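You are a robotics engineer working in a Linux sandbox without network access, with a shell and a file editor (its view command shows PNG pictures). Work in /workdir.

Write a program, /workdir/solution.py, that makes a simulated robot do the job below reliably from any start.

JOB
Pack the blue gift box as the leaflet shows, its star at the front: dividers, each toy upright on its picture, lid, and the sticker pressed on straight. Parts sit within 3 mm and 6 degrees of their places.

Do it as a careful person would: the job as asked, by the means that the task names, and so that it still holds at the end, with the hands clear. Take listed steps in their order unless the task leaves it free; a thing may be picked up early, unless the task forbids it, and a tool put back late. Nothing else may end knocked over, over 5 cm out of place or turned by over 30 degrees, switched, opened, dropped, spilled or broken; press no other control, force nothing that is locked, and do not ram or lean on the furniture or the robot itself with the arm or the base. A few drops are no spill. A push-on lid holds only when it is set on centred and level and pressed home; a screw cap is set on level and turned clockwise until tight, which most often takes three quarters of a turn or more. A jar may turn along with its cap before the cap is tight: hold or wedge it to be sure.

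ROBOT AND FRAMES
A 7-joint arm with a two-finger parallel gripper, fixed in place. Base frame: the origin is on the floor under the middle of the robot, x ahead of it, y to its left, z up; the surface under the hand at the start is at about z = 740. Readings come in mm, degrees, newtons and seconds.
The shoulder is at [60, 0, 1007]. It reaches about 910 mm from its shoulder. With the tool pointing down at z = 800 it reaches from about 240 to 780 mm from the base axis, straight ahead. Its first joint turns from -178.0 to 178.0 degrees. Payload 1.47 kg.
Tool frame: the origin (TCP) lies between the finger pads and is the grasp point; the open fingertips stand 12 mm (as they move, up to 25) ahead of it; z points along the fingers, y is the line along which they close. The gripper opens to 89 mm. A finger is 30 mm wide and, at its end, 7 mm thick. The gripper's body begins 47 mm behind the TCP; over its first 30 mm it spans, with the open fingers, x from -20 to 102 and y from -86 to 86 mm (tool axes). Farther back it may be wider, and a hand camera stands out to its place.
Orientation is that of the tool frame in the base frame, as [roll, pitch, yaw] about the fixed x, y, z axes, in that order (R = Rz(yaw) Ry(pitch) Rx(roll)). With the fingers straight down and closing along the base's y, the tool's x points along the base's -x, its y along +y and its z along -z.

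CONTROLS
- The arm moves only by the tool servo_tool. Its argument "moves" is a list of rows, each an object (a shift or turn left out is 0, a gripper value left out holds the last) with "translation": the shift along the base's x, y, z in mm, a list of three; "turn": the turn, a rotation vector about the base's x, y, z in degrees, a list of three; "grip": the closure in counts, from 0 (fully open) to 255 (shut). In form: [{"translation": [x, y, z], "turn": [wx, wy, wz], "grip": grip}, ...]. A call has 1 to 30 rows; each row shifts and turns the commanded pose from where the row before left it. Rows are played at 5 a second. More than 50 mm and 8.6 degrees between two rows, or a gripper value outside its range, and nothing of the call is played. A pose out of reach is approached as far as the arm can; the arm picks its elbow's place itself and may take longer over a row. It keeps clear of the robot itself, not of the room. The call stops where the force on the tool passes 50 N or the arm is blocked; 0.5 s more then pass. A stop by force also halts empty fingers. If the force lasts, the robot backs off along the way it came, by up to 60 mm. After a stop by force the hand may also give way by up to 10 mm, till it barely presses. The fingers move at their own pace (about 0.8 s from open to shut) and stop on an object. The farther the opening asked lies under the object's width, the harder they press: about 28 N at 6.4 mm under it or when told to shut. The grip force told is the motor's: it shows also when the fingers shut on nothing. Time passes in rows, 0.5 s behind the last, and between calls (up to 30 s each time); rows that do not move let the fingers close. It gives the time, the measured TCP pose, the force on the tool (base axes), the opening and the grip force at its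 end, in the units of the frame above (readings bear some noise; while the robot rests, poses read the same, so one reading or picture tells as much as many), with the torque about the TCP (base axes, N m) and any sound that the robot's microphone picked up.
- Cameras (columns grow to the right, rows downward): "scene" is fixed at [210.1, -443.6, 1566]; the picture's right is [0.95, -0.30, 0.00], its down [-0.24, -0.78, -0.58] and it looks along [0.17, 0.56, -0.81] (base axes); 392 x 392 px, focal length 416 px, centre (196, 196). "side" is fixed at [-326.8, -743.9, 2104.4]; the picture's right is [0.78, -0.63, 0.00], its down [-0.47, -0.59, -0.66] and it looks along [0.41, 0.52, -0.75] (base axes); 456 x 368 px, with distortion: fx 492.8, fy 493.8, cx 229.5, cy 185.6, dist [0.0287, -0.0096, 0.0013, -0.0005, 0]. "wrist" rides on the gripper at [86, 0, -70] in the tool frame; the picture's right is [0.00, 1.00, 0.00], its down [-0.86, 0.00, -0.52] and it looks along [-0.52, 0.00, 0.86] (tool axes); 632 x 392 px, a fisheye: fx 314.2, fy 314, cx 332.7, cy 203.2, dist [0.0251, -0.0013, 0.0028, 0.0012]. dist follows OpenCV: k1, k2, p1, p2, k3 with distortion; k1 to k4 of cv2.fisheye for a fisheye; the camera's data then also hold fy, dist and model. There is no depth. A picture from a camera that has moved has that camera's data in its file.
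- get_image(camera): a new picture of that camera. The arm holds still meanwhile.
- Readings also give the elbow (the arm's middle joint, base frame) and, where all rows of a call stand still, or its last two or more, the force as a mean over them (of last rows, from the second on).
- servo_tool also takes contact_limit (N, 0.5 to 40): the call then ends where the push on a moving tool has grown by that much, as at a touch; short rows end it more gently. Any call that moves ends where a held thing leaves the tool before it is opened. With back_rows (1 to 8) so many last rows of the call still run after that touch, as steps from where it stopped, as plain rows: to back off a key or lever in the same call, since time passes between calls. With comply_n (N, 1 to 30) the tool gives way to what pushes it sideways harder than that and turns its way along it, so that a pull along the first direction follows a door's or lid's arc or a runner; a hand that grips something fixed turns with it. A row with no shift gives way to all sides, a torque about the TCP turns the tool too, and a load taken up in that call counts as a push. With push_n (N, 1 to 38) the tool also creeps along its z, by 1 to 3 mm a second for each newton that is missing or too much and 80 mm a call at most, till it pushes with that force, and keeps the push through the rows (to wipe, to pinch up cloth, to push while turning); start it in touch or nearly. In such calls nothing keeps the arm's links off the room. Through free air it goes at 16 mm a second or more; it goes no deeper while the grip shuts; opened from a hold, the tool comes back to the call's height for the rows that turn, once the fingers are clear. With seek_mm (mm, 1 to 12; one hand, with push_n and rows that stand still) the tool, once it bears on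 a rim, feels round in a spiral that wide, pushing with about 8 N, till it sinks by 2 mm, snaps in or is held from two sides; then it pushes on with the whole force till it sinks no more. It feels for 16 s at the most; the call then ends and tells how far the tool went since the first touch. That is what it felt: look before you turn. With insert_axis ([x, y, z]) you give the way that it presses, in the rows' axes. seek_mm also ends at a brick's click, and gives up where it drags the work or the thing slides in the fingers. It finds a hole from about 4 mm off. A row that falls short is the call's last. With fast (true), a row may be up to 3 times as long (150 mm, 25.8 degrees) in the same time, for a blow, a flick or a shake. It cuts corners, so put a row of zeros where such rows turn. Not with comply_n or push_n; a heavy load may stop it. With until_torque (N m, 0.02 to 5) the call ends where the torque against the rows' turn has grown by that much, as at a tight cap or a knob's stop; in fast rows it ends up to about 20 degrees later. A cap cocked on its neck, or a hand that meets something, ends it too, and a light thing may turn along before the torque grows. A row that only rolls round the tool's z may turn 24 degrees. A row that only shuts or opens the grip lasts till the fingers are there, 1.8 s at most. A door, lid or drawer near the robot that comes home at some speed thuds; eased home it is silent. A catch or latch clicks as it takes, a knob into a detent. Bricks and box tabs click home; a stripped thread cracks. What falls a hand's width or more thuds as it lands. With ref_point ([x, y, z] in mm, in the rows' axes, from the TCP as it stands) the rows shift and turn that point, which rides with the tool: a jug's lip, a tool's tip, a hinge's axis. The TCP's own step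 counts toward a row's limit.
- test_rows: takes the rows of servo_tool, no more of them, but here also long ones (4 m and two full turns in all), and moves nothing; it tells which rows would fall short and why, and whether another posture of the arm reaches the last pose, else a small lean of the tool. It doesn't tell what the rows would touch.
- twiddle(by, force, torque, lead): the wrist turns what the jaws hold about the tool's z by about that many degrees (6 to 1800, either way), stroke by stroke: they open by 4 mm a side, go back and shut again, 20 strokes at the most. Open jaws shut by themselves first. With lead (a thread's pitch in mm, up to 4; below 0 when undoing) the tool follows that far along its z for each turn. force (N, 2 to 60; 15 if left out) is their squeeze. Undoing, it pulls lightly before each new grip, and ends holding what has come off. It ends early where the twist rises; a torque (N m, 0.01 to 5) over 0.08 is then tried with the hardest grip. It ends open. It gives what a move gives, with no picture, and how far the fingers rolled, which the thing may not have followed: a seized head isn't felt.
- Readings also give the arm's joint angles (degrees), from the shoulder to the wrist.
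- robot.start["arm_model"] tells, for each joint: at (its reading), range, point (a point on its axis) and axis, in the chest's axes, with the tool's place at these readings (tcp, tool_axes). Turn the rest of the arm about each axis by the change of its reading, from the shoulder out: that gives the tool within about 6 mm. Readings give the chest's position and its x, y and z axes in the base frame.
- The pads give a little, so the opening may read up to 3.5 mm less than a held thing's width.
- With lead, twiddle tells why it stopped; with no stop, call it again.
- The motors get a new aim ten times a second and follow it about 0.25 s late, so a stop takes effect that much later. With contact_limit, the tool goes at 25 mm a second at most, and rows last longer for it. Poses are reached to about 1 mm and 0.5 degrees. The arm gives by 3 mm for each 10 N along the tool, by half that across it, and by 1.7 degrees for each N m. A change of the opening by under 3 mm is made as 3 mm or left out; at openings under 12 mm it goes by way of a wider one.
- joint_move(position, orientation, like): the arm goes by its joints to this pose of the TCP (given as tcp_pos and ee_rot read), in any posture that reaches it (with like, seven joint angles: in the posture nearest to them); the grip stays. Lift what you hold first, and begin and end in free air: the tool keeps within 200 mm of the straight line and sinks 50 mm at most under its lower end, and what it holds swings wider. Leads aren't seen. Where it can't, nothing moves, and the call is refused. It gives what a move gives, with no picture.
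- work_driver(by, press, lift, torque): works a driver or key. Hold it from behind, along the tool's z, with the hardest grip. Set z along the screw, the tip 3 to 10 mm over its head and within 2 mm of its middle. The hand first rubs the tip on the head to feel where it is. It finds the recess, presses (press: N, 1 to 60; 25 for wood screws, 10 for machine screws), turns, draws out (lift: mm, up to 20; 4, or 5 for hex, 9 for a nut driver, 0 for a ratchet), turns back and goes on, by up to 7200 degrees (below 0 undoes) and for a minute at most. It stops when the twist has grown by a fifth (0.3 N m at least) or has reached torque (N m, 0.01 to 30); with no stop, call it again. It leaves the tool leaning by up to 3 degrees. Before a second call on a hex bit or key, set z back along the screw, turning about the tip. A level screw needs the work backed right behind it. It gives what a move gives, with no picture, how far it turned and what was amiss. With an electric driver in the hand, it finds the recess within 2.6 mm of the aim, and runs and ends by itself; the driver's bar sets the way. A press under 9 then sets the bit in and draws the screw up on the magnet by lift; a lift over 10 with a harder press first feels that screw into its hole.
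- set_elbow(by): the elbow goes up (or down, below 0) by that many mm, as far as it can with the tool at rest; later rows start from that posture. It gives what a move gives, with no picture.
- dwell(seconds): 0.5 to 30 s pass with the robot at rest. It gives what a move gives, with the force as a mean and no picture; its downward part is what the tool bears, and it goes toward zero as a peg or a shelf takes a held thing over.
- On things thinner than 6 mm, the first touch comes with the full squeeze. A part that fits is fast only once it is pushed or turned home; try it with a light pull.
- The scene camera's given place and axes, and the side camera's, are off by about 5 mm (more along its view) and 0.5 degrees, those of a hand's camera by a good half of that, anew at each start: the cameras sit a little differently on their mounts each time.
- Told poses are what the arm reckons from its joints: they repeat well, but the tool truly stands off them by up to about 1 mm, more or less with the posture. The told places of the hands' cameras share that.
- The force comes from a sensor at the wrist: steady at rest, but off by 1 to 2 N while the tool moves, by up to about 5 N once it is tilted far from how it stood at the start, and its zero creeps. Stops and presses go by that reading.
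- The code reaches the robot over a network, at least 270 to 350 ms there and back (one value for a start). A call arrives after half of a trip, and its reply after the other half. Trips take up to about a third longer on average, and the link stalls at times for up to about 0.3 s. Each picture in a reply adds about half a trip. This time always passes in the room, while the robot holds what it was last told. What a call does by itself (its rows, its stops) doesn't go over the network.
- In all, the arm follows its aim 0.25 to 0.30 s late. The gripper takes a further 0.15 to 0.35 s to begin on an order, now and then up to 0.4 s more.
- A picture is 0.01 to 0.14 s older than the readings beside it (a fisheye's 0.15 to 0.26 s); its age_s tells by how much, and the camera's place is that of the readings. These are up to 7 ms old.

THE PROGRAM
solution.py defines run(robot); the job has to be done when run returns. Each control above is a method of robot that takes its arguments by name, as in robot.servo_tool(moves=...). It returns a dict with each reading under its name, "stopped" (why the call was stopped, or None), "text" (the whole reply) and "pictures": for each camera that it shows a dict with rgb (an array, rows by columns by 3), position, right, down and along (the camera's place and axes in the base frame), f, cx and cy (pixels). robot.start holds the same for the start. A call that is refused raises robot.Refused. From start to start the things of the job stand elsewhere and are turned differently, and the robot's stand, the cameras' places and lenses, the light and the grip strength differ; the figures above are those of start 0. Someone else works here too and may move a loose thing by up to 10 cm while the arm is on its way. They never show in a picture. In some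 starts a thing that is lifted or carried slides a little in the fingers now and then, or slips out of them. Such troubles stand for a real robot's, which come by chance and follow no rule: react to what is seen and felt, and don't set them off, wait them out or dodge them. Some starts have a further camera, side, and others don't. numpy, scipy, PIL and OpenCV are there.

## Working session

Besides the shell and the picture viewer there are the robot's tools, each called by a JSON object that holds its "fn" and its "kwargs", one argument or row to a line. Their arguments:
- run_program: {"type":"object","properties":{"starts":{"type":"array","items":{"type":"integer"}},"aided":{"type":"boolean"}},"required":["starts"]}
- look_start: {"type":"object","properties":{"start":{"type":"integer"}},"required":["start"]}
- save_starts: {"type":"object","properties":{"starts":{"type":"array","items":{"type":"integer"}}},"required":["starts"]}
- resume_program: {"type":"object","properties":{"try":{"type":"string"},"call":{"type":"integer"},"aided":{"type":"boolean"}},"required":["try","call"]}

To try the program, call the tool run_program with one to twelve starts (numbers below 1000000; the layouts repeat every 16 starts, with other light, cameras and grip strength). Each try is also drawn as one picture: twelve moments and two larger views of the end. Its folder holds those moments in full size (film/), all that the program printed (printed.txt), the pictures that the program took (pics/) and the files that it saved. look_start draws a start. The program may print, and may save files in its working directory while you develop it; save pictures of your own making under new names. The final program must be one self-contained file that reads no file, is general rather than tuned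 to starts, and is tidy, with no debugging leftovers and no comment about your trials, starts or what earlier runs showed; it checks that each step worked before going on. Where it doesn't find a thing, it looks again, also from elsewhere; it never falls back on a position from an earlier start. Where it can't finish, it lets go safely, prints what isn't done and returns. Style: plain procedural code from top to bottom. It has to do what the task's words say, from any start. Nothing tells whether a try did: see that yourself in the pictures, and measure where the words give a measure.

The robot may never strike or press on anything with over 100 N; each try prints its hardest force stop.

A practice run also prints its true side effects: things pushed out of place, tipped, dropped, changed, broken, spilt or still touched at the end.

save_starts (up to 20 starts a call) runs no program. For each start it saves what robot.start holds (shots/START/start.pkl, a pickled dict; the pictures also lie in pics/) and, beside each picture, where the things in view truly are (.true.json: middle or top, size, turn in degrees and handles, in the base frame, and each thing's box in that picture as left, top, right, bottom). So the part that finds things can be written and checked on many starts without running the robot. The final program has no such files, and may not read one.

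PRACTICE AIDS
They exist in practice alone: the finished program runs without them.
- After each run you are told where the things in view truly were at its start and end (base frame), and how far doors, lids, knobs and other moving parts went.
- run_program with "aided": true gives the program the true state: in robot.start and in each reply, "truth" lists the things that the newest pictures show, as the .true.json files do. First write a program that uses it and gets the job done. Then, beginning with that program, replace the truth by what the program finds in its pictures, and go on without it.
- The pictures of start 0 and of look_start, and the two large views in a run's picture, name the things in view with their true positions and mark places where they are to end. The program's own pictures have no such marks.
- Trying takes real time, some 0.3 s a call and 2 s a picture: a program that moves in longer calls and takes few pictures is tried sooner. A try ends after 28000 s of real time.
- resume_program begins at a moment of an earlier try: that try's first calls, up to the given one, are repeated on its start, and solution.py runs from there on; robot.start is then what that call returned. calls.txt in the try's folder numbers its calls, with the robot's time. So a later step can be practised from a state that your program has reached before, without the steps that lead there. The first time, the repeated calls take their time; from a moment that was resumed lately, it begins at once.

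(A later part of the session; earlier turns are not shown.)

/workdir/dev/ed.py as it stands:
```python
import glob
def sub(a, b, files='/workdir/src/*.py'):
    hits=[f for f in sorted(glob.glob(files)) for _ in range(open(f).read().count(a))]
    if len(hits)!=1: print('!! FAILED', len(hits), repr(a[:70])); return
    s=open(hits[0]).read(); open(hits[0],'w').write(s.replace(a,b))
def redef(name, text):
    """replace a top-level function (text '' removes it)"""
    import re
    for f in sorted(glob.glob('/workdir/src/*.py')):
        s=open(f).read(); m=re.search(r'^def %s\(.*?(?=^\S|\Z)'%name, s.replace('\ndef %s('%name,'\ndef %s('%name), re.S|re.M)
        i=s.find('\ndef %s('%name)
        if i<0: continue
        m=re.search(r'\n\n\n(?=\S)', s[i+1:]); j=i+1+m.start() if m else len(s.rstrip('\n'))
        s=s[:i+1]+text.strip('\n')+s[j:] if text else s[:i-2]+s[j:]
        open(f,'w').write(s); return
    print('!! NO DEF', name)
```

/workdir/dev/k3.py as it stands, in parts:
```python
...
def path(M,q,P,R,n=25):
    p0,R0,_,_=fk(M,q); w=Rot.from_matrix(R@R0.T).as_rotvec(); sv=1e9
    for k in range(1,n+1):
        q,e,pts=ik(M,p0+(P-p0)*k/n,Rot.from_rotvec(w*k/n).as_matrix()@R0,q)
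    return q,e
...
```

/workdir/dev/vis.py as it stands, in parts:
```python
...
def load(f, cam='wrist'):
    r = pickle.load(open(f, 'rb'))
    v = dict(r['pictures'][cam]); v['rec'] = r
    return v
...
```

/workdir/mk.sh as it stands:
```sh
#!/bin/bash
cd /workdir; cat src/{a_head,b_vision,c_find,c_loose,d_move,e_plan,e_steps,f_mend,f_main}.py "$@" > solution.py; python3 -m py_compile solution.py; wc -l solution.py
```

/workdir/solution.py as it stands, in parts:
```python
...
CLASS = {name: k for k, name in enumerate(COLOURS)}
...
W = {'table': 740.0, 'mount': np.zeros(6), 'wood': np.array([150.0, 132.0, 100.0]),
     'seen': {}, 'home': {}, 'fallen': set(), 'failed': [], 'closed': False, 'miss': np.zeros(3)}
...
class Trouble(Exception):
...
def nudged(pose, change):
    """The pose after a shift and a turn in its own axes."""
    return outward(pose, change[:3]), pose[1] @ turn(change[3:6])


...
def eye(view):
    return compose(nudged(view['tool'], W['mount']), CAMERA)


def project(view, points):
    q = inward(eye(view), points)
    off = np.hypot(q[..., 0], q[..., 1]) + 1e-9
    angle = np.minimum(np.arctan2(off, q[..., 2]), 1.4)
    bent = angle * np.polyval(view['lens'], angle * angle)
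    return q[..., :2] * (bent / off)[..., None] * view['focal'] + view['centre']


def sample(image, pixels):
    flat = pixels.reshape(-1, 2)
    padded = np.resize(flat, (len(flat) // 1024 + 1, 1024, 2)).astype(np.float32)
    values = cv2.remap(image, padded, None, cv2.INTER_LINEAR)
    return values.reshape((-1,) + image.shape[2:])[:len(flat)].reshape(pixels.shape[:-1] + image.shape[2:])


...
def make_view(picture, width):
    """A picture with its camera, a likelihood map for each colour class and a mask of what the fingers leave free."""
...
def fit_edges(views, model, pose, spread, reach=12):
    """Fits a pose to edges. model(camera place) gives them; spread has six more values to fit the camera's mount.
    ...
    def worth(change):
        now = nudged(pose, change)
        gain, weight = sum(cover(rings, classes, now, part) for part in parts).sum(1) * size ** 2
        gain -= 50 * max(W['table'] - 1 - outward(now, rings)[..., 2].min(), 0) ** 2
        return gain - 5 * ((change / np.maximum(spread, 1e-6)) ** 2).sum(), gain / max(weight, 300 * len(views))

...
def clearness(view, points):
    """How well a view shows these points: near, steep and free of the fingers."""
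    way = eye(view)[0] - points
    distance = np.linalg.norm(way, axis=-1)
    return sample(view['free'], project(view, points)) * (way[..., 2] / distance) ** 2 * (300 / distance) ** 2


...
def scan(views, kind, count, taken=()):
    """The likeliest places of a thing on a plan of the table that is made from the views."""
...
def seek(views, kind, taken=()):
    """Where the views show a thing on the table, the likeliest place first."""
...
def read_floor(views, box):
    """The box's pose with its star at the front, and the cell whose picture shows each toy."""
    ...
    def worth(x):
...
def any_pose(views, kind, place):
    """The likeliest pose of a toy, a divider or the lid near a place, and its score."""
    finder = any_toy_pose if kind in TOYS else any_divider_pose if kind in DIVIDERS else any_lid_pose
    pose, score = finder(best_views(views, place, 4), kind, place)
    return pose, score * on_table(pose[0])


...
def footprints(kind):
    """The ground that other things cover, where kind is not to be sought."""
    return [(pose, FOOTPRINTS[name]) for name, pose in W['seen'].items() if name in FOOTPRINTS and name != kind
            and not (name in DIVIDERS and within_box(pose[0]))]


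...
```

```bash
cd /workdir && cat src/c_find.py; grep -n "\['class'\]\|\['free'\]\|\['rgb'\]" src/*.py | cut -c1-170
```

```text
# ---------------------------------------------------------------- models

def lid_edges(camera):
    rows = [block_outline((-92, -83, 0), (92, 83, 22), 'blue', camera)]
    for a in (-1, 1):
        for b in (-1, 1):
            rows.append(edge((a * 8.25, b * 25, 22), (a * 8.25, b * 80, 22), (-a, 0, 0), 'blue'))
            rows.append(edge((a * 58, b * 8.25, 22), (a * 89, b * 8.25, 22), (0, -b, 0), 'blue'))
    rows = np.vstack(rows)
    return rows[(abs(rows[:, 0]) > 8) & (abs(rows[:, 1]) > 8)]


def box_edges(camera):
    if W['closed']:
        rows = lid_edges(camera - 44 * UP)
        return rows[rows[:, 2] > 1] + np.append(44 * UP, np.zeros(7))
    return block_outline((-88, -79, 0), (88, 79, 62), 'blue', camera)


def divider_edges(kind, camera):
    """The rim of a divider's top edge, about the middle of that edge. From close by, only the camera's end of it."""
    length, colour, _ = DIVIDERS[kind]
    end = length / 2
    rows = [edge((1 - end, 1.5 * side, 0), (end - 1, 1.5 * side, 0), (0, side, 0), colour, 2) for side in (-1, 1)]
    rows += [edge((side * end, -0.8, 0), (side * end, 0.8, 0), (side, 0, 0), colour, 0.16) for side in (-1, 1)]
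    rows = np.vstack(rows)
    return rows if camera[2] > 130 else rows[rows[:, 0] * np.sign(camera[0]) > end - 10]


def plate_edges(kind, pose, camera):
    """The outline of a divider that lies at about this pose, as far as nothing hides it."""
    length, colour, _ = DIVIDERS[kind]
    rows = block_outline((-length / 2, -1.5, -36), (length / 2, 1.5, 0), colour, camera, 2)
    points = outward(pose, rows[:, :3])
    return rows[unhidden(outward(pose, camera), points, points, kind, 4) | (np.arange(len(rows)) == 0)]


def sticker_edges(_camera):
    rows = [edge((22 * a, low, 0), (22 * a, high, 0), (a, 0, 0), 'white', 2) for a in (-1, 1)
            for low, high in ((-27, -6), (7, 27))]
    return np.vstack(rows + [edge((-21, 28 * b, 0), (21, 28 * b, 0), (0, b, 0), 'white', 2) for b in (-1, 1)])


def laid_edges(camera):
    """On the lid the sticker ends where the blue begins; its printed frame can't be taken for that."""
    rows = sticker_edges(camera)
    return np.hstack([rows[:, :6], -rows[:, 6:9], np.full((len(rows), 1), CLASS['blue'])])


def free_end_edges(camera):
    """The sticker's end as it slopes down to the lid, about the middle of its free edge."""
    rows = laid_edges(camera)
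    rows = rows[rows[:, 1] > 12] - 28 * np.eye(10)[1]
    return np.hstack([(rows[:, :9].reshape(-1, 3) @ turn([25, 0, 0])).reshape(-1, 9), rows[:, 9:]])


def frame_marks(x, y):
    return np.vstack([grid(np.arange(-x, x, 3), (-y, y)), grid((-x, x), np.arange(-y, y, 3))])


def pattern(kind):
    """How a thing looks from above: a height, the span of yaws, and (marks, classes, weight) terms."""
    if kind == 'box' and W['closed']:
        return 65, *pattern('lid')[1:]
    if kind == 'box':
        return 55, 180, [(frame_marks(86, 77), ['blue'], 0.6),
                         (grid(range(-60, 61, 6), range(-54, 55, 6)), ['white'], 0.5)]
    if kind == 'lid':
        cross = np.vstack([grid(range(-84, 85, 3), (-3, 3)), grid((-3, 3), range(-75, 76, 3))])
        quarters = grid(np.r_[-84:-17:6, 18:85:6], np.r_[-78:-17:6, 18:79:6])
        return 22, 180, [(quarters, ['blue'], 0.6), (cross, ['yellow'], 0.4), (frame_marks(102, 93), ['blue'], -0.4)]
    if kind == 'sticker':
        feeder = np.vstack([grid(range(-39, 40, 6), range(36, 80, 6)), grid((-39, -30, 30, 39), range(12, 36, 6))])
        return STICKER_HEIGHT, 360, [(frame_marks(18, 24), ['white', 'pink'], 0.4), (feeder, ['dark'], 0.4),
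                                     (grid(range(-12, 13, 3), range(-21, -2, 3)), ['pink'], 0.6),
                                     (grid((-33, 33), range(-27, -8, 3)), ['white'], -0.3)]
    if kind == 'leaflet':
        xs = range(-200, 201, 6)
        sheet, foot = grid(xs, range(6, 120, 6)), grid(xs, (3, 6, 9))
        table = np.vstack([grid(xs, (-12, -9, -6)), grid(np.r_[-245:-215:3, 215:245:3], (0, 6, 12))])
        return 0, 360, [(sheet, ['white', 'blue'], 0.6), (sheet, ['blue'], 5.0), (foot, ['white'], 0.6),
                        (table, ['wood'], 0.8)]
    if kind in DIVIDERS:
        length, colour, _ = DIVIDERS[kind]
        xs = np.arange(6 - length / 2, length / 2 - 5, 3)
        return 41, 180, [(grid(xs, (0,)), [colour], 1.0), (grid(xs, (-12, 12)), ['white', 'blue', 'dark'], -1.0),
                         (grid(xs, (-6, 6)), [colour], -0.4),
                         (grid((-length / 2 - 8, length / 2 + 8), (0,)), [colour], -0.2)]
    colours = sorted({colour for _, colour in TOYS[kind][1]})
    disc, ring = grid(range(-15, 16, 3), range(-15, 16, 3)), frame_marks(33, 33)
    terms = [(disc, [colour], 8.0) for colour in main_colours(kind)]
    return 26, 1, terms + [(disc, colours, 0.6), (ring, colours, -0.6), (ring, ['wood'], 0.6)]


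# ---------------------------------------------------------------- searching

def ranked(found):
    """Pairs of something and its score, the best first."""
    return sorted(found, key=lambda one: -one[1])


def share(view, names):
    """How likely each pixel is to have one of these colours."""
    return sum(view['class'][CLASS[name]] for name in names)


def clearness(view, points):
    """How well a view shows these points: near, steep and free of the fingers."""
    way = eye(view)[0] - points
    distance = np.linalg.norm(way, axis=-1)
    return sample(view['free'], project(view, points)) * (way[..., 2] / distance) ** 2 * (300 / distance) ** 2


def best_views(views, point, count):
    spots = point + grid((-25, 0, 25), (-25, 0, 25))
    return sorted(views, key=lambda view: -clearness(view, spots).min())[:count]


def scan(views, kind, count, taken=()):
    """The likeliest places of a thing on a plan of the table that is made from the views."""
    height, span, terms = pattern(kind)
    xs = np.arange(-840, 840, 3.0)
    plan = grid(xs + 60, xs, (W['table'] + height,)).reshape(len(xs), len(xs), 3)
    weights = [clearness(view, plan) ** 3 for view in views]
    pixels = [project(view, plan) for view in views]
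    layers = [sum(w * sample(share(view, names), at) for view, w, at in zip(views, weights, pixels))
              / (sum(weights) + 1e-4) for _, names, _ in terms]
    layers = [cv2.GaussianBlur(layer.astype(np.float32), (0, 0), 0.5) for layer in layers]
    best, yaws = np.full(plan.shape[:2], -1.0), np.zeros(plan.shape[:2])
    for yaw in np.arange(0, span, 2.5 if kind in DIVIDERS else 6):
        score = 0
        for (marks, _, weight), layer in zip(terms, layers):
            cells = np.round(marks @ about_z(yaw).T / 3).astype(int)[:, :2]
            half = abs(cells).max()
            kernel = np.zeros((2 * half + 1,) * 2, np.float32)
            np.add.at(kernel, tuple((cells + half).T), weight / len(marks))
            score = score + np.minimum(cv2.filter2D(layer, -1, kernel), 1 if weight <= 1 else 0.6 / (len(terms) - 3))
        yaws[score > best] = yaw
        best = np.maximum(best, score)
    best[np.hypot(xs[:, None], xs) > 840] = -1
    for pose, half in taken:
        best[(abs(inward(pose, plan)[..., :2]) < half).all(-1)] = -1
    found = []
    for _ in range(count):
        i, j = np.unravel_index(best.argmax(), best.shape)
        found.append(((plan[i, j].copy(), about_z(yaws[i, j])), best[i, j]))
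        near = abs(inward(found[-1][0], plan))
        best[(near[..., 0] < (120 if kind in DIVIDERS else 27)) & (near[..., 1] < 27)] = -1
    return found


def within_box(place):
    return (abs(inward(W['seen']['box'], place)[:2]) < (85, 76)).all()


def refit_toy(view, kind, pose):
    rough, agreement = fit_toy([view], kind, pose, (15, 15, 0, 0, 0, 0))
    if agreement > 0.25 and apart(rough, pose)[0] > 6:
        return rough
    pose, roundness = centre_toy(view, kind, pose)
    return pose if roundness > 0.42 and (agreement > 0.25 or within_box(pose[0])) else None


def refit_divider(view, kind, pose):
    """Its two ends tell where a standing divider is along its length, and whether it is down in its rack."""
    model = partial(divider_edges, kind)
    pose, agreement = ranked(fit_edges([view], model, (outward(pose, (shift, 0, 0)), pose[1]), (15, 15, 6, 0, 0, 8), 16)
                             for shift in sorted(range(-48, 49, 12), key=abs))[0]
    if abs(pose[0][2] - W['table'] - 41) < 4:
        pose, agreement = fit_edges([view], model, upright(*pose[0][:2], 41, heading(pose[1][:, 0])), STANDING, 8)
    return pose if agreement > 0.75 else None


def refit(view, kind, pose, spread=STANDING, reach=16):
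    """The pose of a thing after fitting it to a view, or None where that doesn't show it there."""
    if kind in TOYS:
        return refit_toy(view, kind, pose)
    if kind in DIVIDERS and spread == STANDING:
        return refit_divider(view, kind, pose)
    models = {'box': box_edges, 'lid': lid_edges, 'sticker': sticker_edges,
              'laid': laid_edges, 'free end': free_end_edges}
    pose, agreement = fit_edges([view], models.get(kind, partial(divider_edges, kind)), pose, spread, reach)
    return pose if agreement > 0.5 else None


def seek(views, kind, taken=()):
    """Where the views show a thing on the table, the likeliest place first."""
    found = []
    for pose, score in scan(views, kind, 6 if kind in TOYS else 3, taken):
        near = best_views(views, pose[0], 2)
        if kind in TOYS:
            fits = [fit_toy([view], kind, pose, (15, 15, 0, 0, 0, 0), 1.0) for view in near]
            pose, agreement = ranked(fits)[0]
            score = (score + agreement) / 2 - 0.13
        elif kind in ('box', 'lid') and score > 0.45:
            base = outward(pose, (0, 0, W['table'] - pose[0][2]))
            fits = [fit_edges(near, box_edges if kind == 'box' else lid_edges, (base, pose[1] @ about_z(yaw)),
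                              (15, 15, 2, 0, 0, 8), 14) for yaw in (0, 90)]
            pose, score = ranked(fits)[0]
        if score > 0.3:
            found.append((pose, score))
    return ranked(found)


def match(view, points, classes):
    """For each set of points, how well their colours agree with the view, from -1 to 1."""
    pixels = project(view, points)
    gain = np.full(pixels.shape[:-1], -1.0)
    for k in np.unique(classes):
        gain[..., classes == k] += 2 * sample(view['class'][k], pixels[..., classes == k, :])
    weight = np.where(classes == CLASS['white'], 0.4, 1.0)
    return gain * sample(view['free'], pixels) @ weight / weight.sum()


def floor_picture(kind):
    """Marks on a toy's picture, about the middle of its cell, and their classes."""
    outline, bands = TOYS[kind]
    spots = grid(range(-18, 19), range(1, 53))
    spots = spots[abs(spots[:, 0]) < np.interp(spots[:, 1], *np.array(outline).T, right=0)]
    band = np.searchsorted([top for top, _ in bands], spots[:, 1])
    return (spots - [0, 26.5, 0]) * 0.735 + 4 * UP, np.array([CLASS[colour] for _, colour in bands])[band]


def read_floor(views, box):
    """The box's pose with its star at the front, and the cell whose picture shows each toy."""
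    floor_view = best_views(views, box[0], 1)[0]
    readings = []
    for yaw in (0, 180):
        pose = box[0], box[1] @ about_z(yaw)
        scores = [match(floor_view, outward(pose, [marks + [x, y, 0] for x, y in CELLS]), classes)
                  for marks, classes in map(floor_picture, TOYS)]
        _, cells = linear_sum_assignment(scores, maximize=True)
        star = outward(pose, grid(range(-4, 5, 2), (-79,), range(24, 43, 2)))
        shown = [sample(view['class'][CLASS['yellow']] * view['free'], project(view, star)).mean()
                 for view in views if inward(pose, eye(view)[0])[1] < -160]
        readings.append((np.array(scores)[range(9), cells].mean() + max(shown, default=0), pose, cells))
    _, pose, cells = max(readings, key=lambda reading: reading[0])
    return pose, {kind: CELLS[cell] for cell, kind in sorted(zip(cells, TOYS))}
src/b_vision.py:123:    rgb = cv2.GaussianBlur(picture['rgb'].astype(np.float32), (0, 0), 0.6)
src/b_vision.py:128:    view['rgb'] = rgb * (np.array([150, 132, 100]) / W['wood']).astype(np.float32)
src/b_vision.py:129:    seen = features(sharpened(view['rgb'])) - np.float32([0, 0, np.log(137)])
src/b_vision.py:140:    view['free'] = (free * (rgb.max(-1) > 4)).astype(np.float32)
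src/b_vision.py:141:    view['class'] = (odds / odds.sum(0)).astype(np.float32)
src/b_vision.py:182:        inside[rows[:, 9] == k] = sample(view['class'][k], line[rows[:, 9] == k])
src/b_vision.py:183:    free = sample(view['free'], line) > 0.99
src/b_vision.py:190:        colours = sample(view['rgb'], pixels[:, None] + (offset[:, None] + near)[..., None] * normal[:, None])
src/b_vision.py:277:    weights = sample(view['free'], pixels) * unhidden(camera, place, points, None, 0)
src/b_vision.py:279:    shown = np.array([sample(layer, pixels) for layer in view['class']])
src/b_vision.py:346:    logs = np.log(view['rgb'] + 10)
src/c_find.py:106:    return sum(view['class'][CLASS[name]] for name in names)
src/c_find.py:113:    return sample(view['free'], project(view, points)) * (way[..., 2] / distance) ** 2 * (300 / distance) ** 2
src/c_find.py:212:        gain[..., classes == k] += 2 * sample(view['class'][k], pixels[..., classes == k, :])
src/c_find.py:214:    return gain * sample(view['free'], pixels) @ weight / weight.sum()
src/c_find.py:236:        shown = [sample(view['class'][CLASS['yellow']] * view['free'], project(view, star)).mean()
src/c_loose.py:45:        layers = [[cv2.GaussianBlur(share(view, names) * view['free'] + 0.4 * (1 - view['free']), (0, 0), blur)
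src/c_loose.py:70:        inside, beside = (np.log(sample(view['rgb'], project(view, outward(pose, slots + grid(xs, (0,))))) + 10)
src/c_loose.py:80:    rows, columns = view['free'].shape
src/c_loose.py:93:    known = np.zeros(view['free'].shape, bool)
src/c_loose.py:106:    return dict(view, free=view['free'] * ~known)
src/c_loose.py:115:        weights = sample(view['free'], pixels) * unhidden(camera, face, face, kind, 0)
```

```bash
cd /workdir && cat src/c_loose.py; cat runs/094_start1024/pics/003_wrist.json 2>/dev/null | head -c 600; ls runs/094_start1024/pics | tr '\n' ' '
```

```text
# ---------------------------------------------------------------- things that lie or lean in any way

def any_toy_pose(views, kind, place):
    """The best fit of a toy about the first view's line of sight to a place, and its score. In doubt it stands."""
    rings, classes = toy_rings(kind)
    camera = eye(views[0])[0]
    leans = [about_z(yaw) @ turn([0, lean, 0]) for lean, step in ((0, 360), (45, 45), (90, 30), (135, 45), (180, 360))
             for yaw in range(0, 360, step)]

    def rated(poses, spot):
        parts = [window(view, spot, 2.0) for view in views]
        return [(pose, sum(cover(rings[:, ::2], classes, pose, part)[0].sum() for part in parts)) for pose in poses]

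    starts = []
    for height in (14, 32, 50, 70, 95):
        spot = place + (camera - place) * (W['table'] + height - place[2]) / (camera[2] - place[2])
        starts += rated([(spot + shift * axes[:, 2], axes) for axes in leans for shift in (-7, 7)], spot)
    fits = [fit_toy(views, kind, pose, (20, 20, 20, 40, 40, 0), 1.5)[0] for pose, _ in ranked(starts)[:5]]
    pose = ranked(rated([fit], fit[0])[0] for fit in fits)[0][0]
    pose, agreement = fit_toy(views, kind, pose, (20, 20, 20, 40, 40, 0), 0.7)
    score = np.sqrt(max(agreement, 0.05) * likeness(views, kind, pose)) * (toy_foot(kind, pose) < W['table'] + 82)
    standing = fit_toy(views, kind, upright(*pose[0][:2], 26 + 4 * within_box(pose[0])), (20, 20, 0, 0, 0, 0), 1.0)[0]
    (_, gain), (_, standing_gain) = rated([pose, standing], pose[0])
    return standing if standing_gain > 0.82 * gain else pose, score


def hunt(views, terms, near, wobble):
    """The poses about a place that put marks on their colours, by a random search."""
    random = np.random.default_rng(0)
    middle = terms[0][0].mean(0)

    def worth(x):
        axes = Rotation.from_euler('xyz', x[:, 3:], True).as_matrix()
        score = np.zeros(len(x))
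        for (marks, _, weight), layer in zip(terms, layers):
            points = x[:, None, :3] + (marks - middle) @ axes.transpose(0, 2, 1)
            score += weight * np.mean([sample(one, project(view, points)) for view, one in zip(views, layer)], (0, 2))
            score -= 0.02 * (weight > 0) * np.maximum(W['table'] - points[..., 2].min(1), 0)
        return score

    x = random.uniform(-1, 1, (30000, 6)) * [100, 100, 48, wobble, 60, 90] + [*near[:2], W['table'] + 50, 0, 0, 0]
    for blur, keep, rounds in ((6, 1500, 50), (3, 600, 80), (1.5, 150, 80)):
        layers = [[cv2.GaussianBlur(share(view, names) * view['free'] + 0.4 * (1 - view['free']), (0, 0), blur)
                   for view in views] for _, names, _ in terms]
        x = x[np.argsort(-worth(x))[:keep]]
        scores = worth(x)
        for _ in range(rounds):
            tried = x + random.normal(0, blur, x.shape) * [1, 1, 1, 3, 0.7, 0.7] * random.uniform(0.3, 1.6, (keep, 1))
            gained = worth(tried)
            x[gained > scores], scores = tried[gained > scores], np.maximum(gained, scores)
    found = []
    for one, score in ranked(zip(x, scores)):
        axes = Rotation.from_euler('xyz', one[3:], True).as_matrix()
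        pose = one[:3] - axes @ middle, axes
        if all(np.greater(apart(pose, other), (6, 15)).any() for other, _ in found):
            found.append((pose, score))
    return found[:4]


def other_edge(divider):
    return nudged(divider, np.array([0, 0, -36, 180, 0, 0]))


def slot_contrast(views, kind, pose):
    """How much more the faces show slots where a divider at this pose has them than at its other edge."""
    def shown(view, heights):
        slots = grid((-aside, aside), (0,), heights)[:, None]
        inside, beside = (np.log(sample(view['rgb'], project(view, outward(pose, slots + grid(xs, (0,))))) + 10)
                          for xs in (np.linspace(-1.5, 1.5, 5), (-6, 6)))
        return np.linalg.norm(inside - beside.mean(1, keepdims=True), axis=-1).max(1).mean()

    aside, sign = (27.75, 1) if DIVIDERS[kind][0] > 160 else (24.75, -1)
    return sign * np.mean([shown(view, (-5, -8, -11)) - shown(view, (-25, -28, -31)) for view in views])


def stamp(view, points, size):
    """A mask of the pixels about some points."""
    rows, columns = view['free'].shape
    hits = np.histogram2d(*project(view, points).T, (np.arange(columns + 1) - 0.5, np.arange(rows + 1) - 0.5))[0].T
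    return cv2.dilate(np.uint8(hits > 0), np.ones((size, size))) > 0


def divider_face(kind, step):
    half = DIVIDERS[kind][0] / 2
    return grid(np.arange(step / 2 - half, half, step), (0,), np.arange(step / 2 - 36, 0, step))


def without_lookalikes(view, kind):
    """The view without what else has a divider's colour: its twin, the box's lining and all that reaches the border."""
    colour, box = DIVIDERS[kind][1], W['seen']['box']
    known = np.zeros(view['free'].shape, bool)
    for name, pose in W['seen'].items():
        if name in DIVIDERS and name != kind and DIVIDERS[name][1] == colour:
            known |= stamp(view, outward(pose, divider_face(name, 1.5)), 7)
    if colour == 'white':
        pictures = np.vstack([marks[classes != CLASS['white']] + [*W['cells'][toy], 0]
                              for toy, (marks, classes) in zip(TOYS, map(floor_picture, TOYS))])
        opening = grid(range(-85, 86), range(-76, 77), (62,))
        known |= stamp(view, outward(box, opening), 3) & ~stamp(view, outward(box, pictures), 3)
        others = np.uint8((share(view, [colour]) > 0.4) & ~known)
        labels = cv2.connectedComponents(cv2.dilate(others, np.ones((5, 5))))[1]
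        border = np.concatenate([labels[0], labels[-1], labels[:, 0], labels[:, -1]])
        known |= np.isin(labels, border[border > 0])
    return dict(view, free=view['free'] * ~known)


def face_share(views, kind, pose):
    """How much of a divider's face, where the views show it, has its colour."""
    face = outward(pose, divider_face(kind, 3))
    coloured = total = 0
    for view in views:
        camera, pixels = eye(view)[0], project(view, face)
        weights = sample(view['free'], pixels) * unhidden(camera, face, face, kind, 0)
        weights = weights * abs(unit(face - camera) @ pose[1][:, 1])
        coloured, total = coloured + weights @ sample(share(view, [DIVIDERS[kind][1]]), pixels), total + weights.sum()
    return coloured / (total + 60)


def any_divider_pose(views, kind, place):
    length, colour, _ = DIVIDERS[kind]
    xs = np.linspace(3 - length / 2, length / 2 - 3, 12)
    halo = np.vstack([grid(xs[::2], (0,), (-42, 6)), grid(xs[1::2], (-7, 7), (-18,)),
                      grid((-length / 2 - 6, length / 2 + 6), (0,), range(-30, -5, 6))])
    terms = [(grid(xs, (0,), (-4, -18, -32)), [colour], 1.0), (halo, [colour], -0.7)]
    telling = [without_lookalikes(view, kind) for view in views]
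    fits = []
    for pose, _ in hunt(telling, terms, place, 90):
        pose, agreement = fit_edges(telling, partial(plate_edges, kind, pose), pose, (8, 8, 8, 15, 8, 8), 8)
        pose = pose if slot_contrast(views, kind, pose) > 0 else other_edge(pose)
        fits.append((pose, np.sqrt(agreement) * face_share(telling, kind, pose)))
    return ranked(fits)[0]


def any_lid_pose(views, kind, place):
    terms = [(marks[::5] + 22 * UP, names, weight) for marks, names, weight in pattern(kind)[2]]
    return ranked(fit_edges(views, lid_edges, turned(pose, yaw * UP), (10, 10, 15, 8, 8, 8), 14)
                  for pose, _ in hunt(views, terms, place, 50) for yaw in (0, 90))[0]


def on_table(place):
    """True for a place in front of the robot and of the leaflet, and no higher than things can lie."""
    behind = (abs(inward(W['seen']['leaflet'], place)[:2]) < (260, 140)).all()
    return (200 < np.hypot(*(place - SHOULDER)[:2]) < 830 and -60 < bearing(place) < 120
            and place[2] < W['table'] + 115 and not behind)


def any_pose(views, kind, place):
    """The likeliest pose of a toy, a divider or the lid near a place, and its score."""
    finder = any_toy_pose if kind in TOYS else any_divider_pose if kind in DIVIDERS else any_lid_pose
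    pose, score = finder(best_views(views, place, 4), kind, place)
    return pose, score * on_table(pose[0])
{"position": [436.8, -220.5, 1138.7], "right": [0.7659, -0.6429, -0.0031], "down": [-0.5986, -0.7149, 0.3611], "along": [-0.2344, -0.2748, -0.9325], "f": 314.2, "cx": 332.7, "cy": 203.2, "fy": 314.0, "dist": [0.0251, -0.0013, 0.0028, 0.0012], "model": "fisheye", "age_s": 0.172}000_scene.json 000_scene.png 000_side.json 000_side.png 000_wrist.json 000_wrist.png 003_wrist.json 003_wrist.png 007_wrist.json 007_wrist.png 011_wrist.json 011_wrist.png 015_wrist.json 015_wrist.png 018_wrist.json 018_wrist.png 022_wrist.json 022_wrist.png 027_wrist.json 027_wrist.png 030_wrist.json 030_wrist.png 035_wrist.json 035_wrist.png 037_wrist.json 037_wrist.png 041_wrist.json 041_wrist.png 043_wrist.json 043_wrist.png 057_wrist.json 057_wrist.png 
```

```bash
cd /workdir/dev && python3 - <<'EOF'
from ed import *
sub('''    view['class'] = (odds / odds.sum(0)).astype(np.float32)
    return view
''', '''    view['class'] = np.uint8(odds * (255 / odds.sum(0)) + 0.5)
    return view


def share(view, names):
    """How likely each pixel is to have one of these colours."""
    return sum(view['class'][CLASS[name]] / np.float32(255) for name in names)


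def chance(view, k, pixels):
    """How likely these pixels are to be of a colour class."""
    return sample(view['class'][k], pixels) / np.float32(255)
''')
sub('''def share(view, names):
    """How likely each pixel is to have one of these colours."""
    return sum(view['class'][CLASS[name]] for name in names)


''', '')
sub("inside[rows[:, 9] == k] = sample(view['class'][k], line[rows[:, 9] == k])", "inside[rows[:, 9] == k] = chance(view, k, line[rows[:, 9] == k])")
sub("shown = np.array([sample(layer, pixels) for layer in view['class']])", "shown = np.array([chance(view, k, pixels) for k in CLASS.values()])")
sub("2 * sample(view['class'][k], pixels[..., classes == k, :])", "2 * chance(view, k, pixels[..., classes == k, :])")
sub("sample(view['class'][CLASS['yellow']] * view['free'], project(view, star))", "sample(share(view, ['yellow']) * view['free'], project(view, star))")
sub('''    weights = [clearness(view, plan) ** 3 for view in views]
    pixels = [project(view, plan) for view in views]
    layers = [sum(w * sample(share(view, names), at) for view, w, at in zip(views, weights, pixels))
              / (sum(weights) + 1e-4) for _, names, _ in terms]
    layers = [cv2.GaussianBlur(layer.astype(np.float32), (0, 0), 0.5) for layer in layers]
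''', '''    layers, total = np.zeros((len(terms), len(xs), len(xs)), np.float32), 1e-4
    for view in views:
        trust, pixels = clearness(view, plan) ** 3, project(view, plan)
        total = total + trust
        for layer, (_, names, _) in zip(layers, terms):
            layer += trust * sample(share(view, names), pixels)
    layers = [cv2.GaussianBlur(np.float32(layer / total), (0, 0), 0.5) for layer in layers]
''')
sub('''        x = x[np.argsort(-worth(x))[:keep]]
''', '''        x = x[np.argsort(-np.concatenate([worth(batch) for batch in np.array_split(x, 20)]))[:keep]]
''')
EOF
cd .. && ./mk.sh && python3 dev/unused.py; awk 'length>120' solution.py
cat > dev/mem.py <<'EOF'
import sys, json, glob, resource, time, importlib, numpy as np, cv2
sys.path.insert(0,'/workdir'); S=importlib.import_module(sys.argv[1]); W=S.W
np.set_printoptions(precision=2,suppress=True)
def rss(t): print('  [',t, round(resource.getrusage(0).ru_maxrss/1024),'MB',round(time.process_time(),1),'s ]')
def V(f):
    p=json.load(open(f[:-3]+'json')); p['rgb']=cv2.imread(f)[:,:,::-1].copy(); return S.make_view(p,88.8)
fs=sorted(glob.glob(f'/workdir/runs/{sys.argv[2]}/pics/*_wrist.png'))[1:]
W['survey']=[V(f) for f in fs[:6]]; box=S.seek(W['survey'],'box',[])[0][0]; views=[V(f) for f in fs[6:12]]; rss('views')
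box,a=S.fit_edges(views,S.box_edges,box,(15,15,5,0,0,5,4,4,4,.4,.4,.4),16); print(box[0],a,W['mount'])
W['seen']['box'],W['cells']=S.read_floor(views+W['survey'],box); print(list(W['cells']))
W['seen']['leaflet']=S.nudged(S.scan(views+W['survey'],'leaflet',1)[0][0],150*np.eye(6)[1])
for kind in ['lid','sticker',*S.TOYS,*S.DIVIDERS]:
    f=S.seek(W['survey']+(views if kind in S.TOYS else []),kind,S.footprints(kind)); W['seen'][kind]=f[0][0]; print(kind,f[0][0][0][:2],round(float(f[0][1]),3),end='; ')
rss('study')
for kind in ('lid','back divider','tree'):
    p,s=S.any_pose(views+W['survey'],kind,W['seen'][kind][0]); print(kind,p[0],round(float(s),3),end='; ')
rss('loose')
EOF
python3 dev/mem.py final_v5 094_start1024; python3 dev/mem.py solution 094_start1024
```

```text
1958 solution.py
unused ['run']
dups []
sticker_edges {'_camera'}
undefined []
  [ views 332 MB 3.7 s ]
[479.68 162.15 739.44] 0.9029574861367837 [-0.68 -2.15  4.55  0.06  0.07  0.28]
['rocket', 'tree', 'skittle', 'toadstool', 'lighthouse', 'bell', 'tower', 'cupcake', 'drum']
lid [549.35 403.04] 0.846; sticker [ 609. -120.] 0.929; skittle [ 331.5 -241.5] 1.058; tree [415. -27.] 1.131; rocket [ 561.5 -114. ] 1.025; bell [591.   22.5] 1.057; lighthouse [356.5 196.5] 0.832; toadstool [278.5  24. ] 0.944; drum [290.5 253. ] 0.771; cupcake [351.  278.5] 1.027; tower [ 390.  -211.5] 1.045; back divider [357. 456.] 0.715; front divider [426. 462.] 0.625; right divider [324. 444.] 0.727; left divider [390. 456.] 0.662;   [ study 424 MB 37.7 s ]
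lid [548.77 403.89 739.21] 0.847; back divider [359.14 448.23 782.02] 0.455; tree [415.01 -27.58 766.  ] 0.765;   [ loose 709 MB 51.7 s ]
  [ views 227 MB 3.7 s ]
[479.68 162.15 739.44] 0.9029574861367837 [-0.68 -2.15  4.55  0.06  0.07  0.28]
['rocket', 'tree', 'skittle', 'toadstool', 'lighthouse', 'bell', 'tower', 'cupcake', 'drum']
lid [549.34 403.05] 0.846; sticker [ 609. -120.] 0.929; skittle [ 331.5 -241.5] 1.059; tree [415. -27.] 1.132; rocket [ 561.5 -114. ] 1.025; bell [591.   22.5] 1.057; lighthouse [356.5 196.5] 0.832; toadstool [278.5  24. ] 0.944; drum [290.5 253. ] 0.772; cupcake [351.  278.5] 1.028; tower [ 390.  -211.5] 1.045; back divider [357. 456.] 0.717; front divider [426. 462.] 0.625; right divider [324. 444.] 0.728; left divider [390. 456.] 0.663;   [ study 251 MB 37.6 s ]
lid [548.77 403.89 739.21] 0.845; back divider [359.11 448.34 782.02] 0.455; tree [415.01 -27.58 766.  ] 0.766;   [ loose 251 MB 50.7 s ]
```

```bash
cd /workdir && cp solution.py final_v6.py && rm -rf runs/094_*
```

```text
(no output)
```

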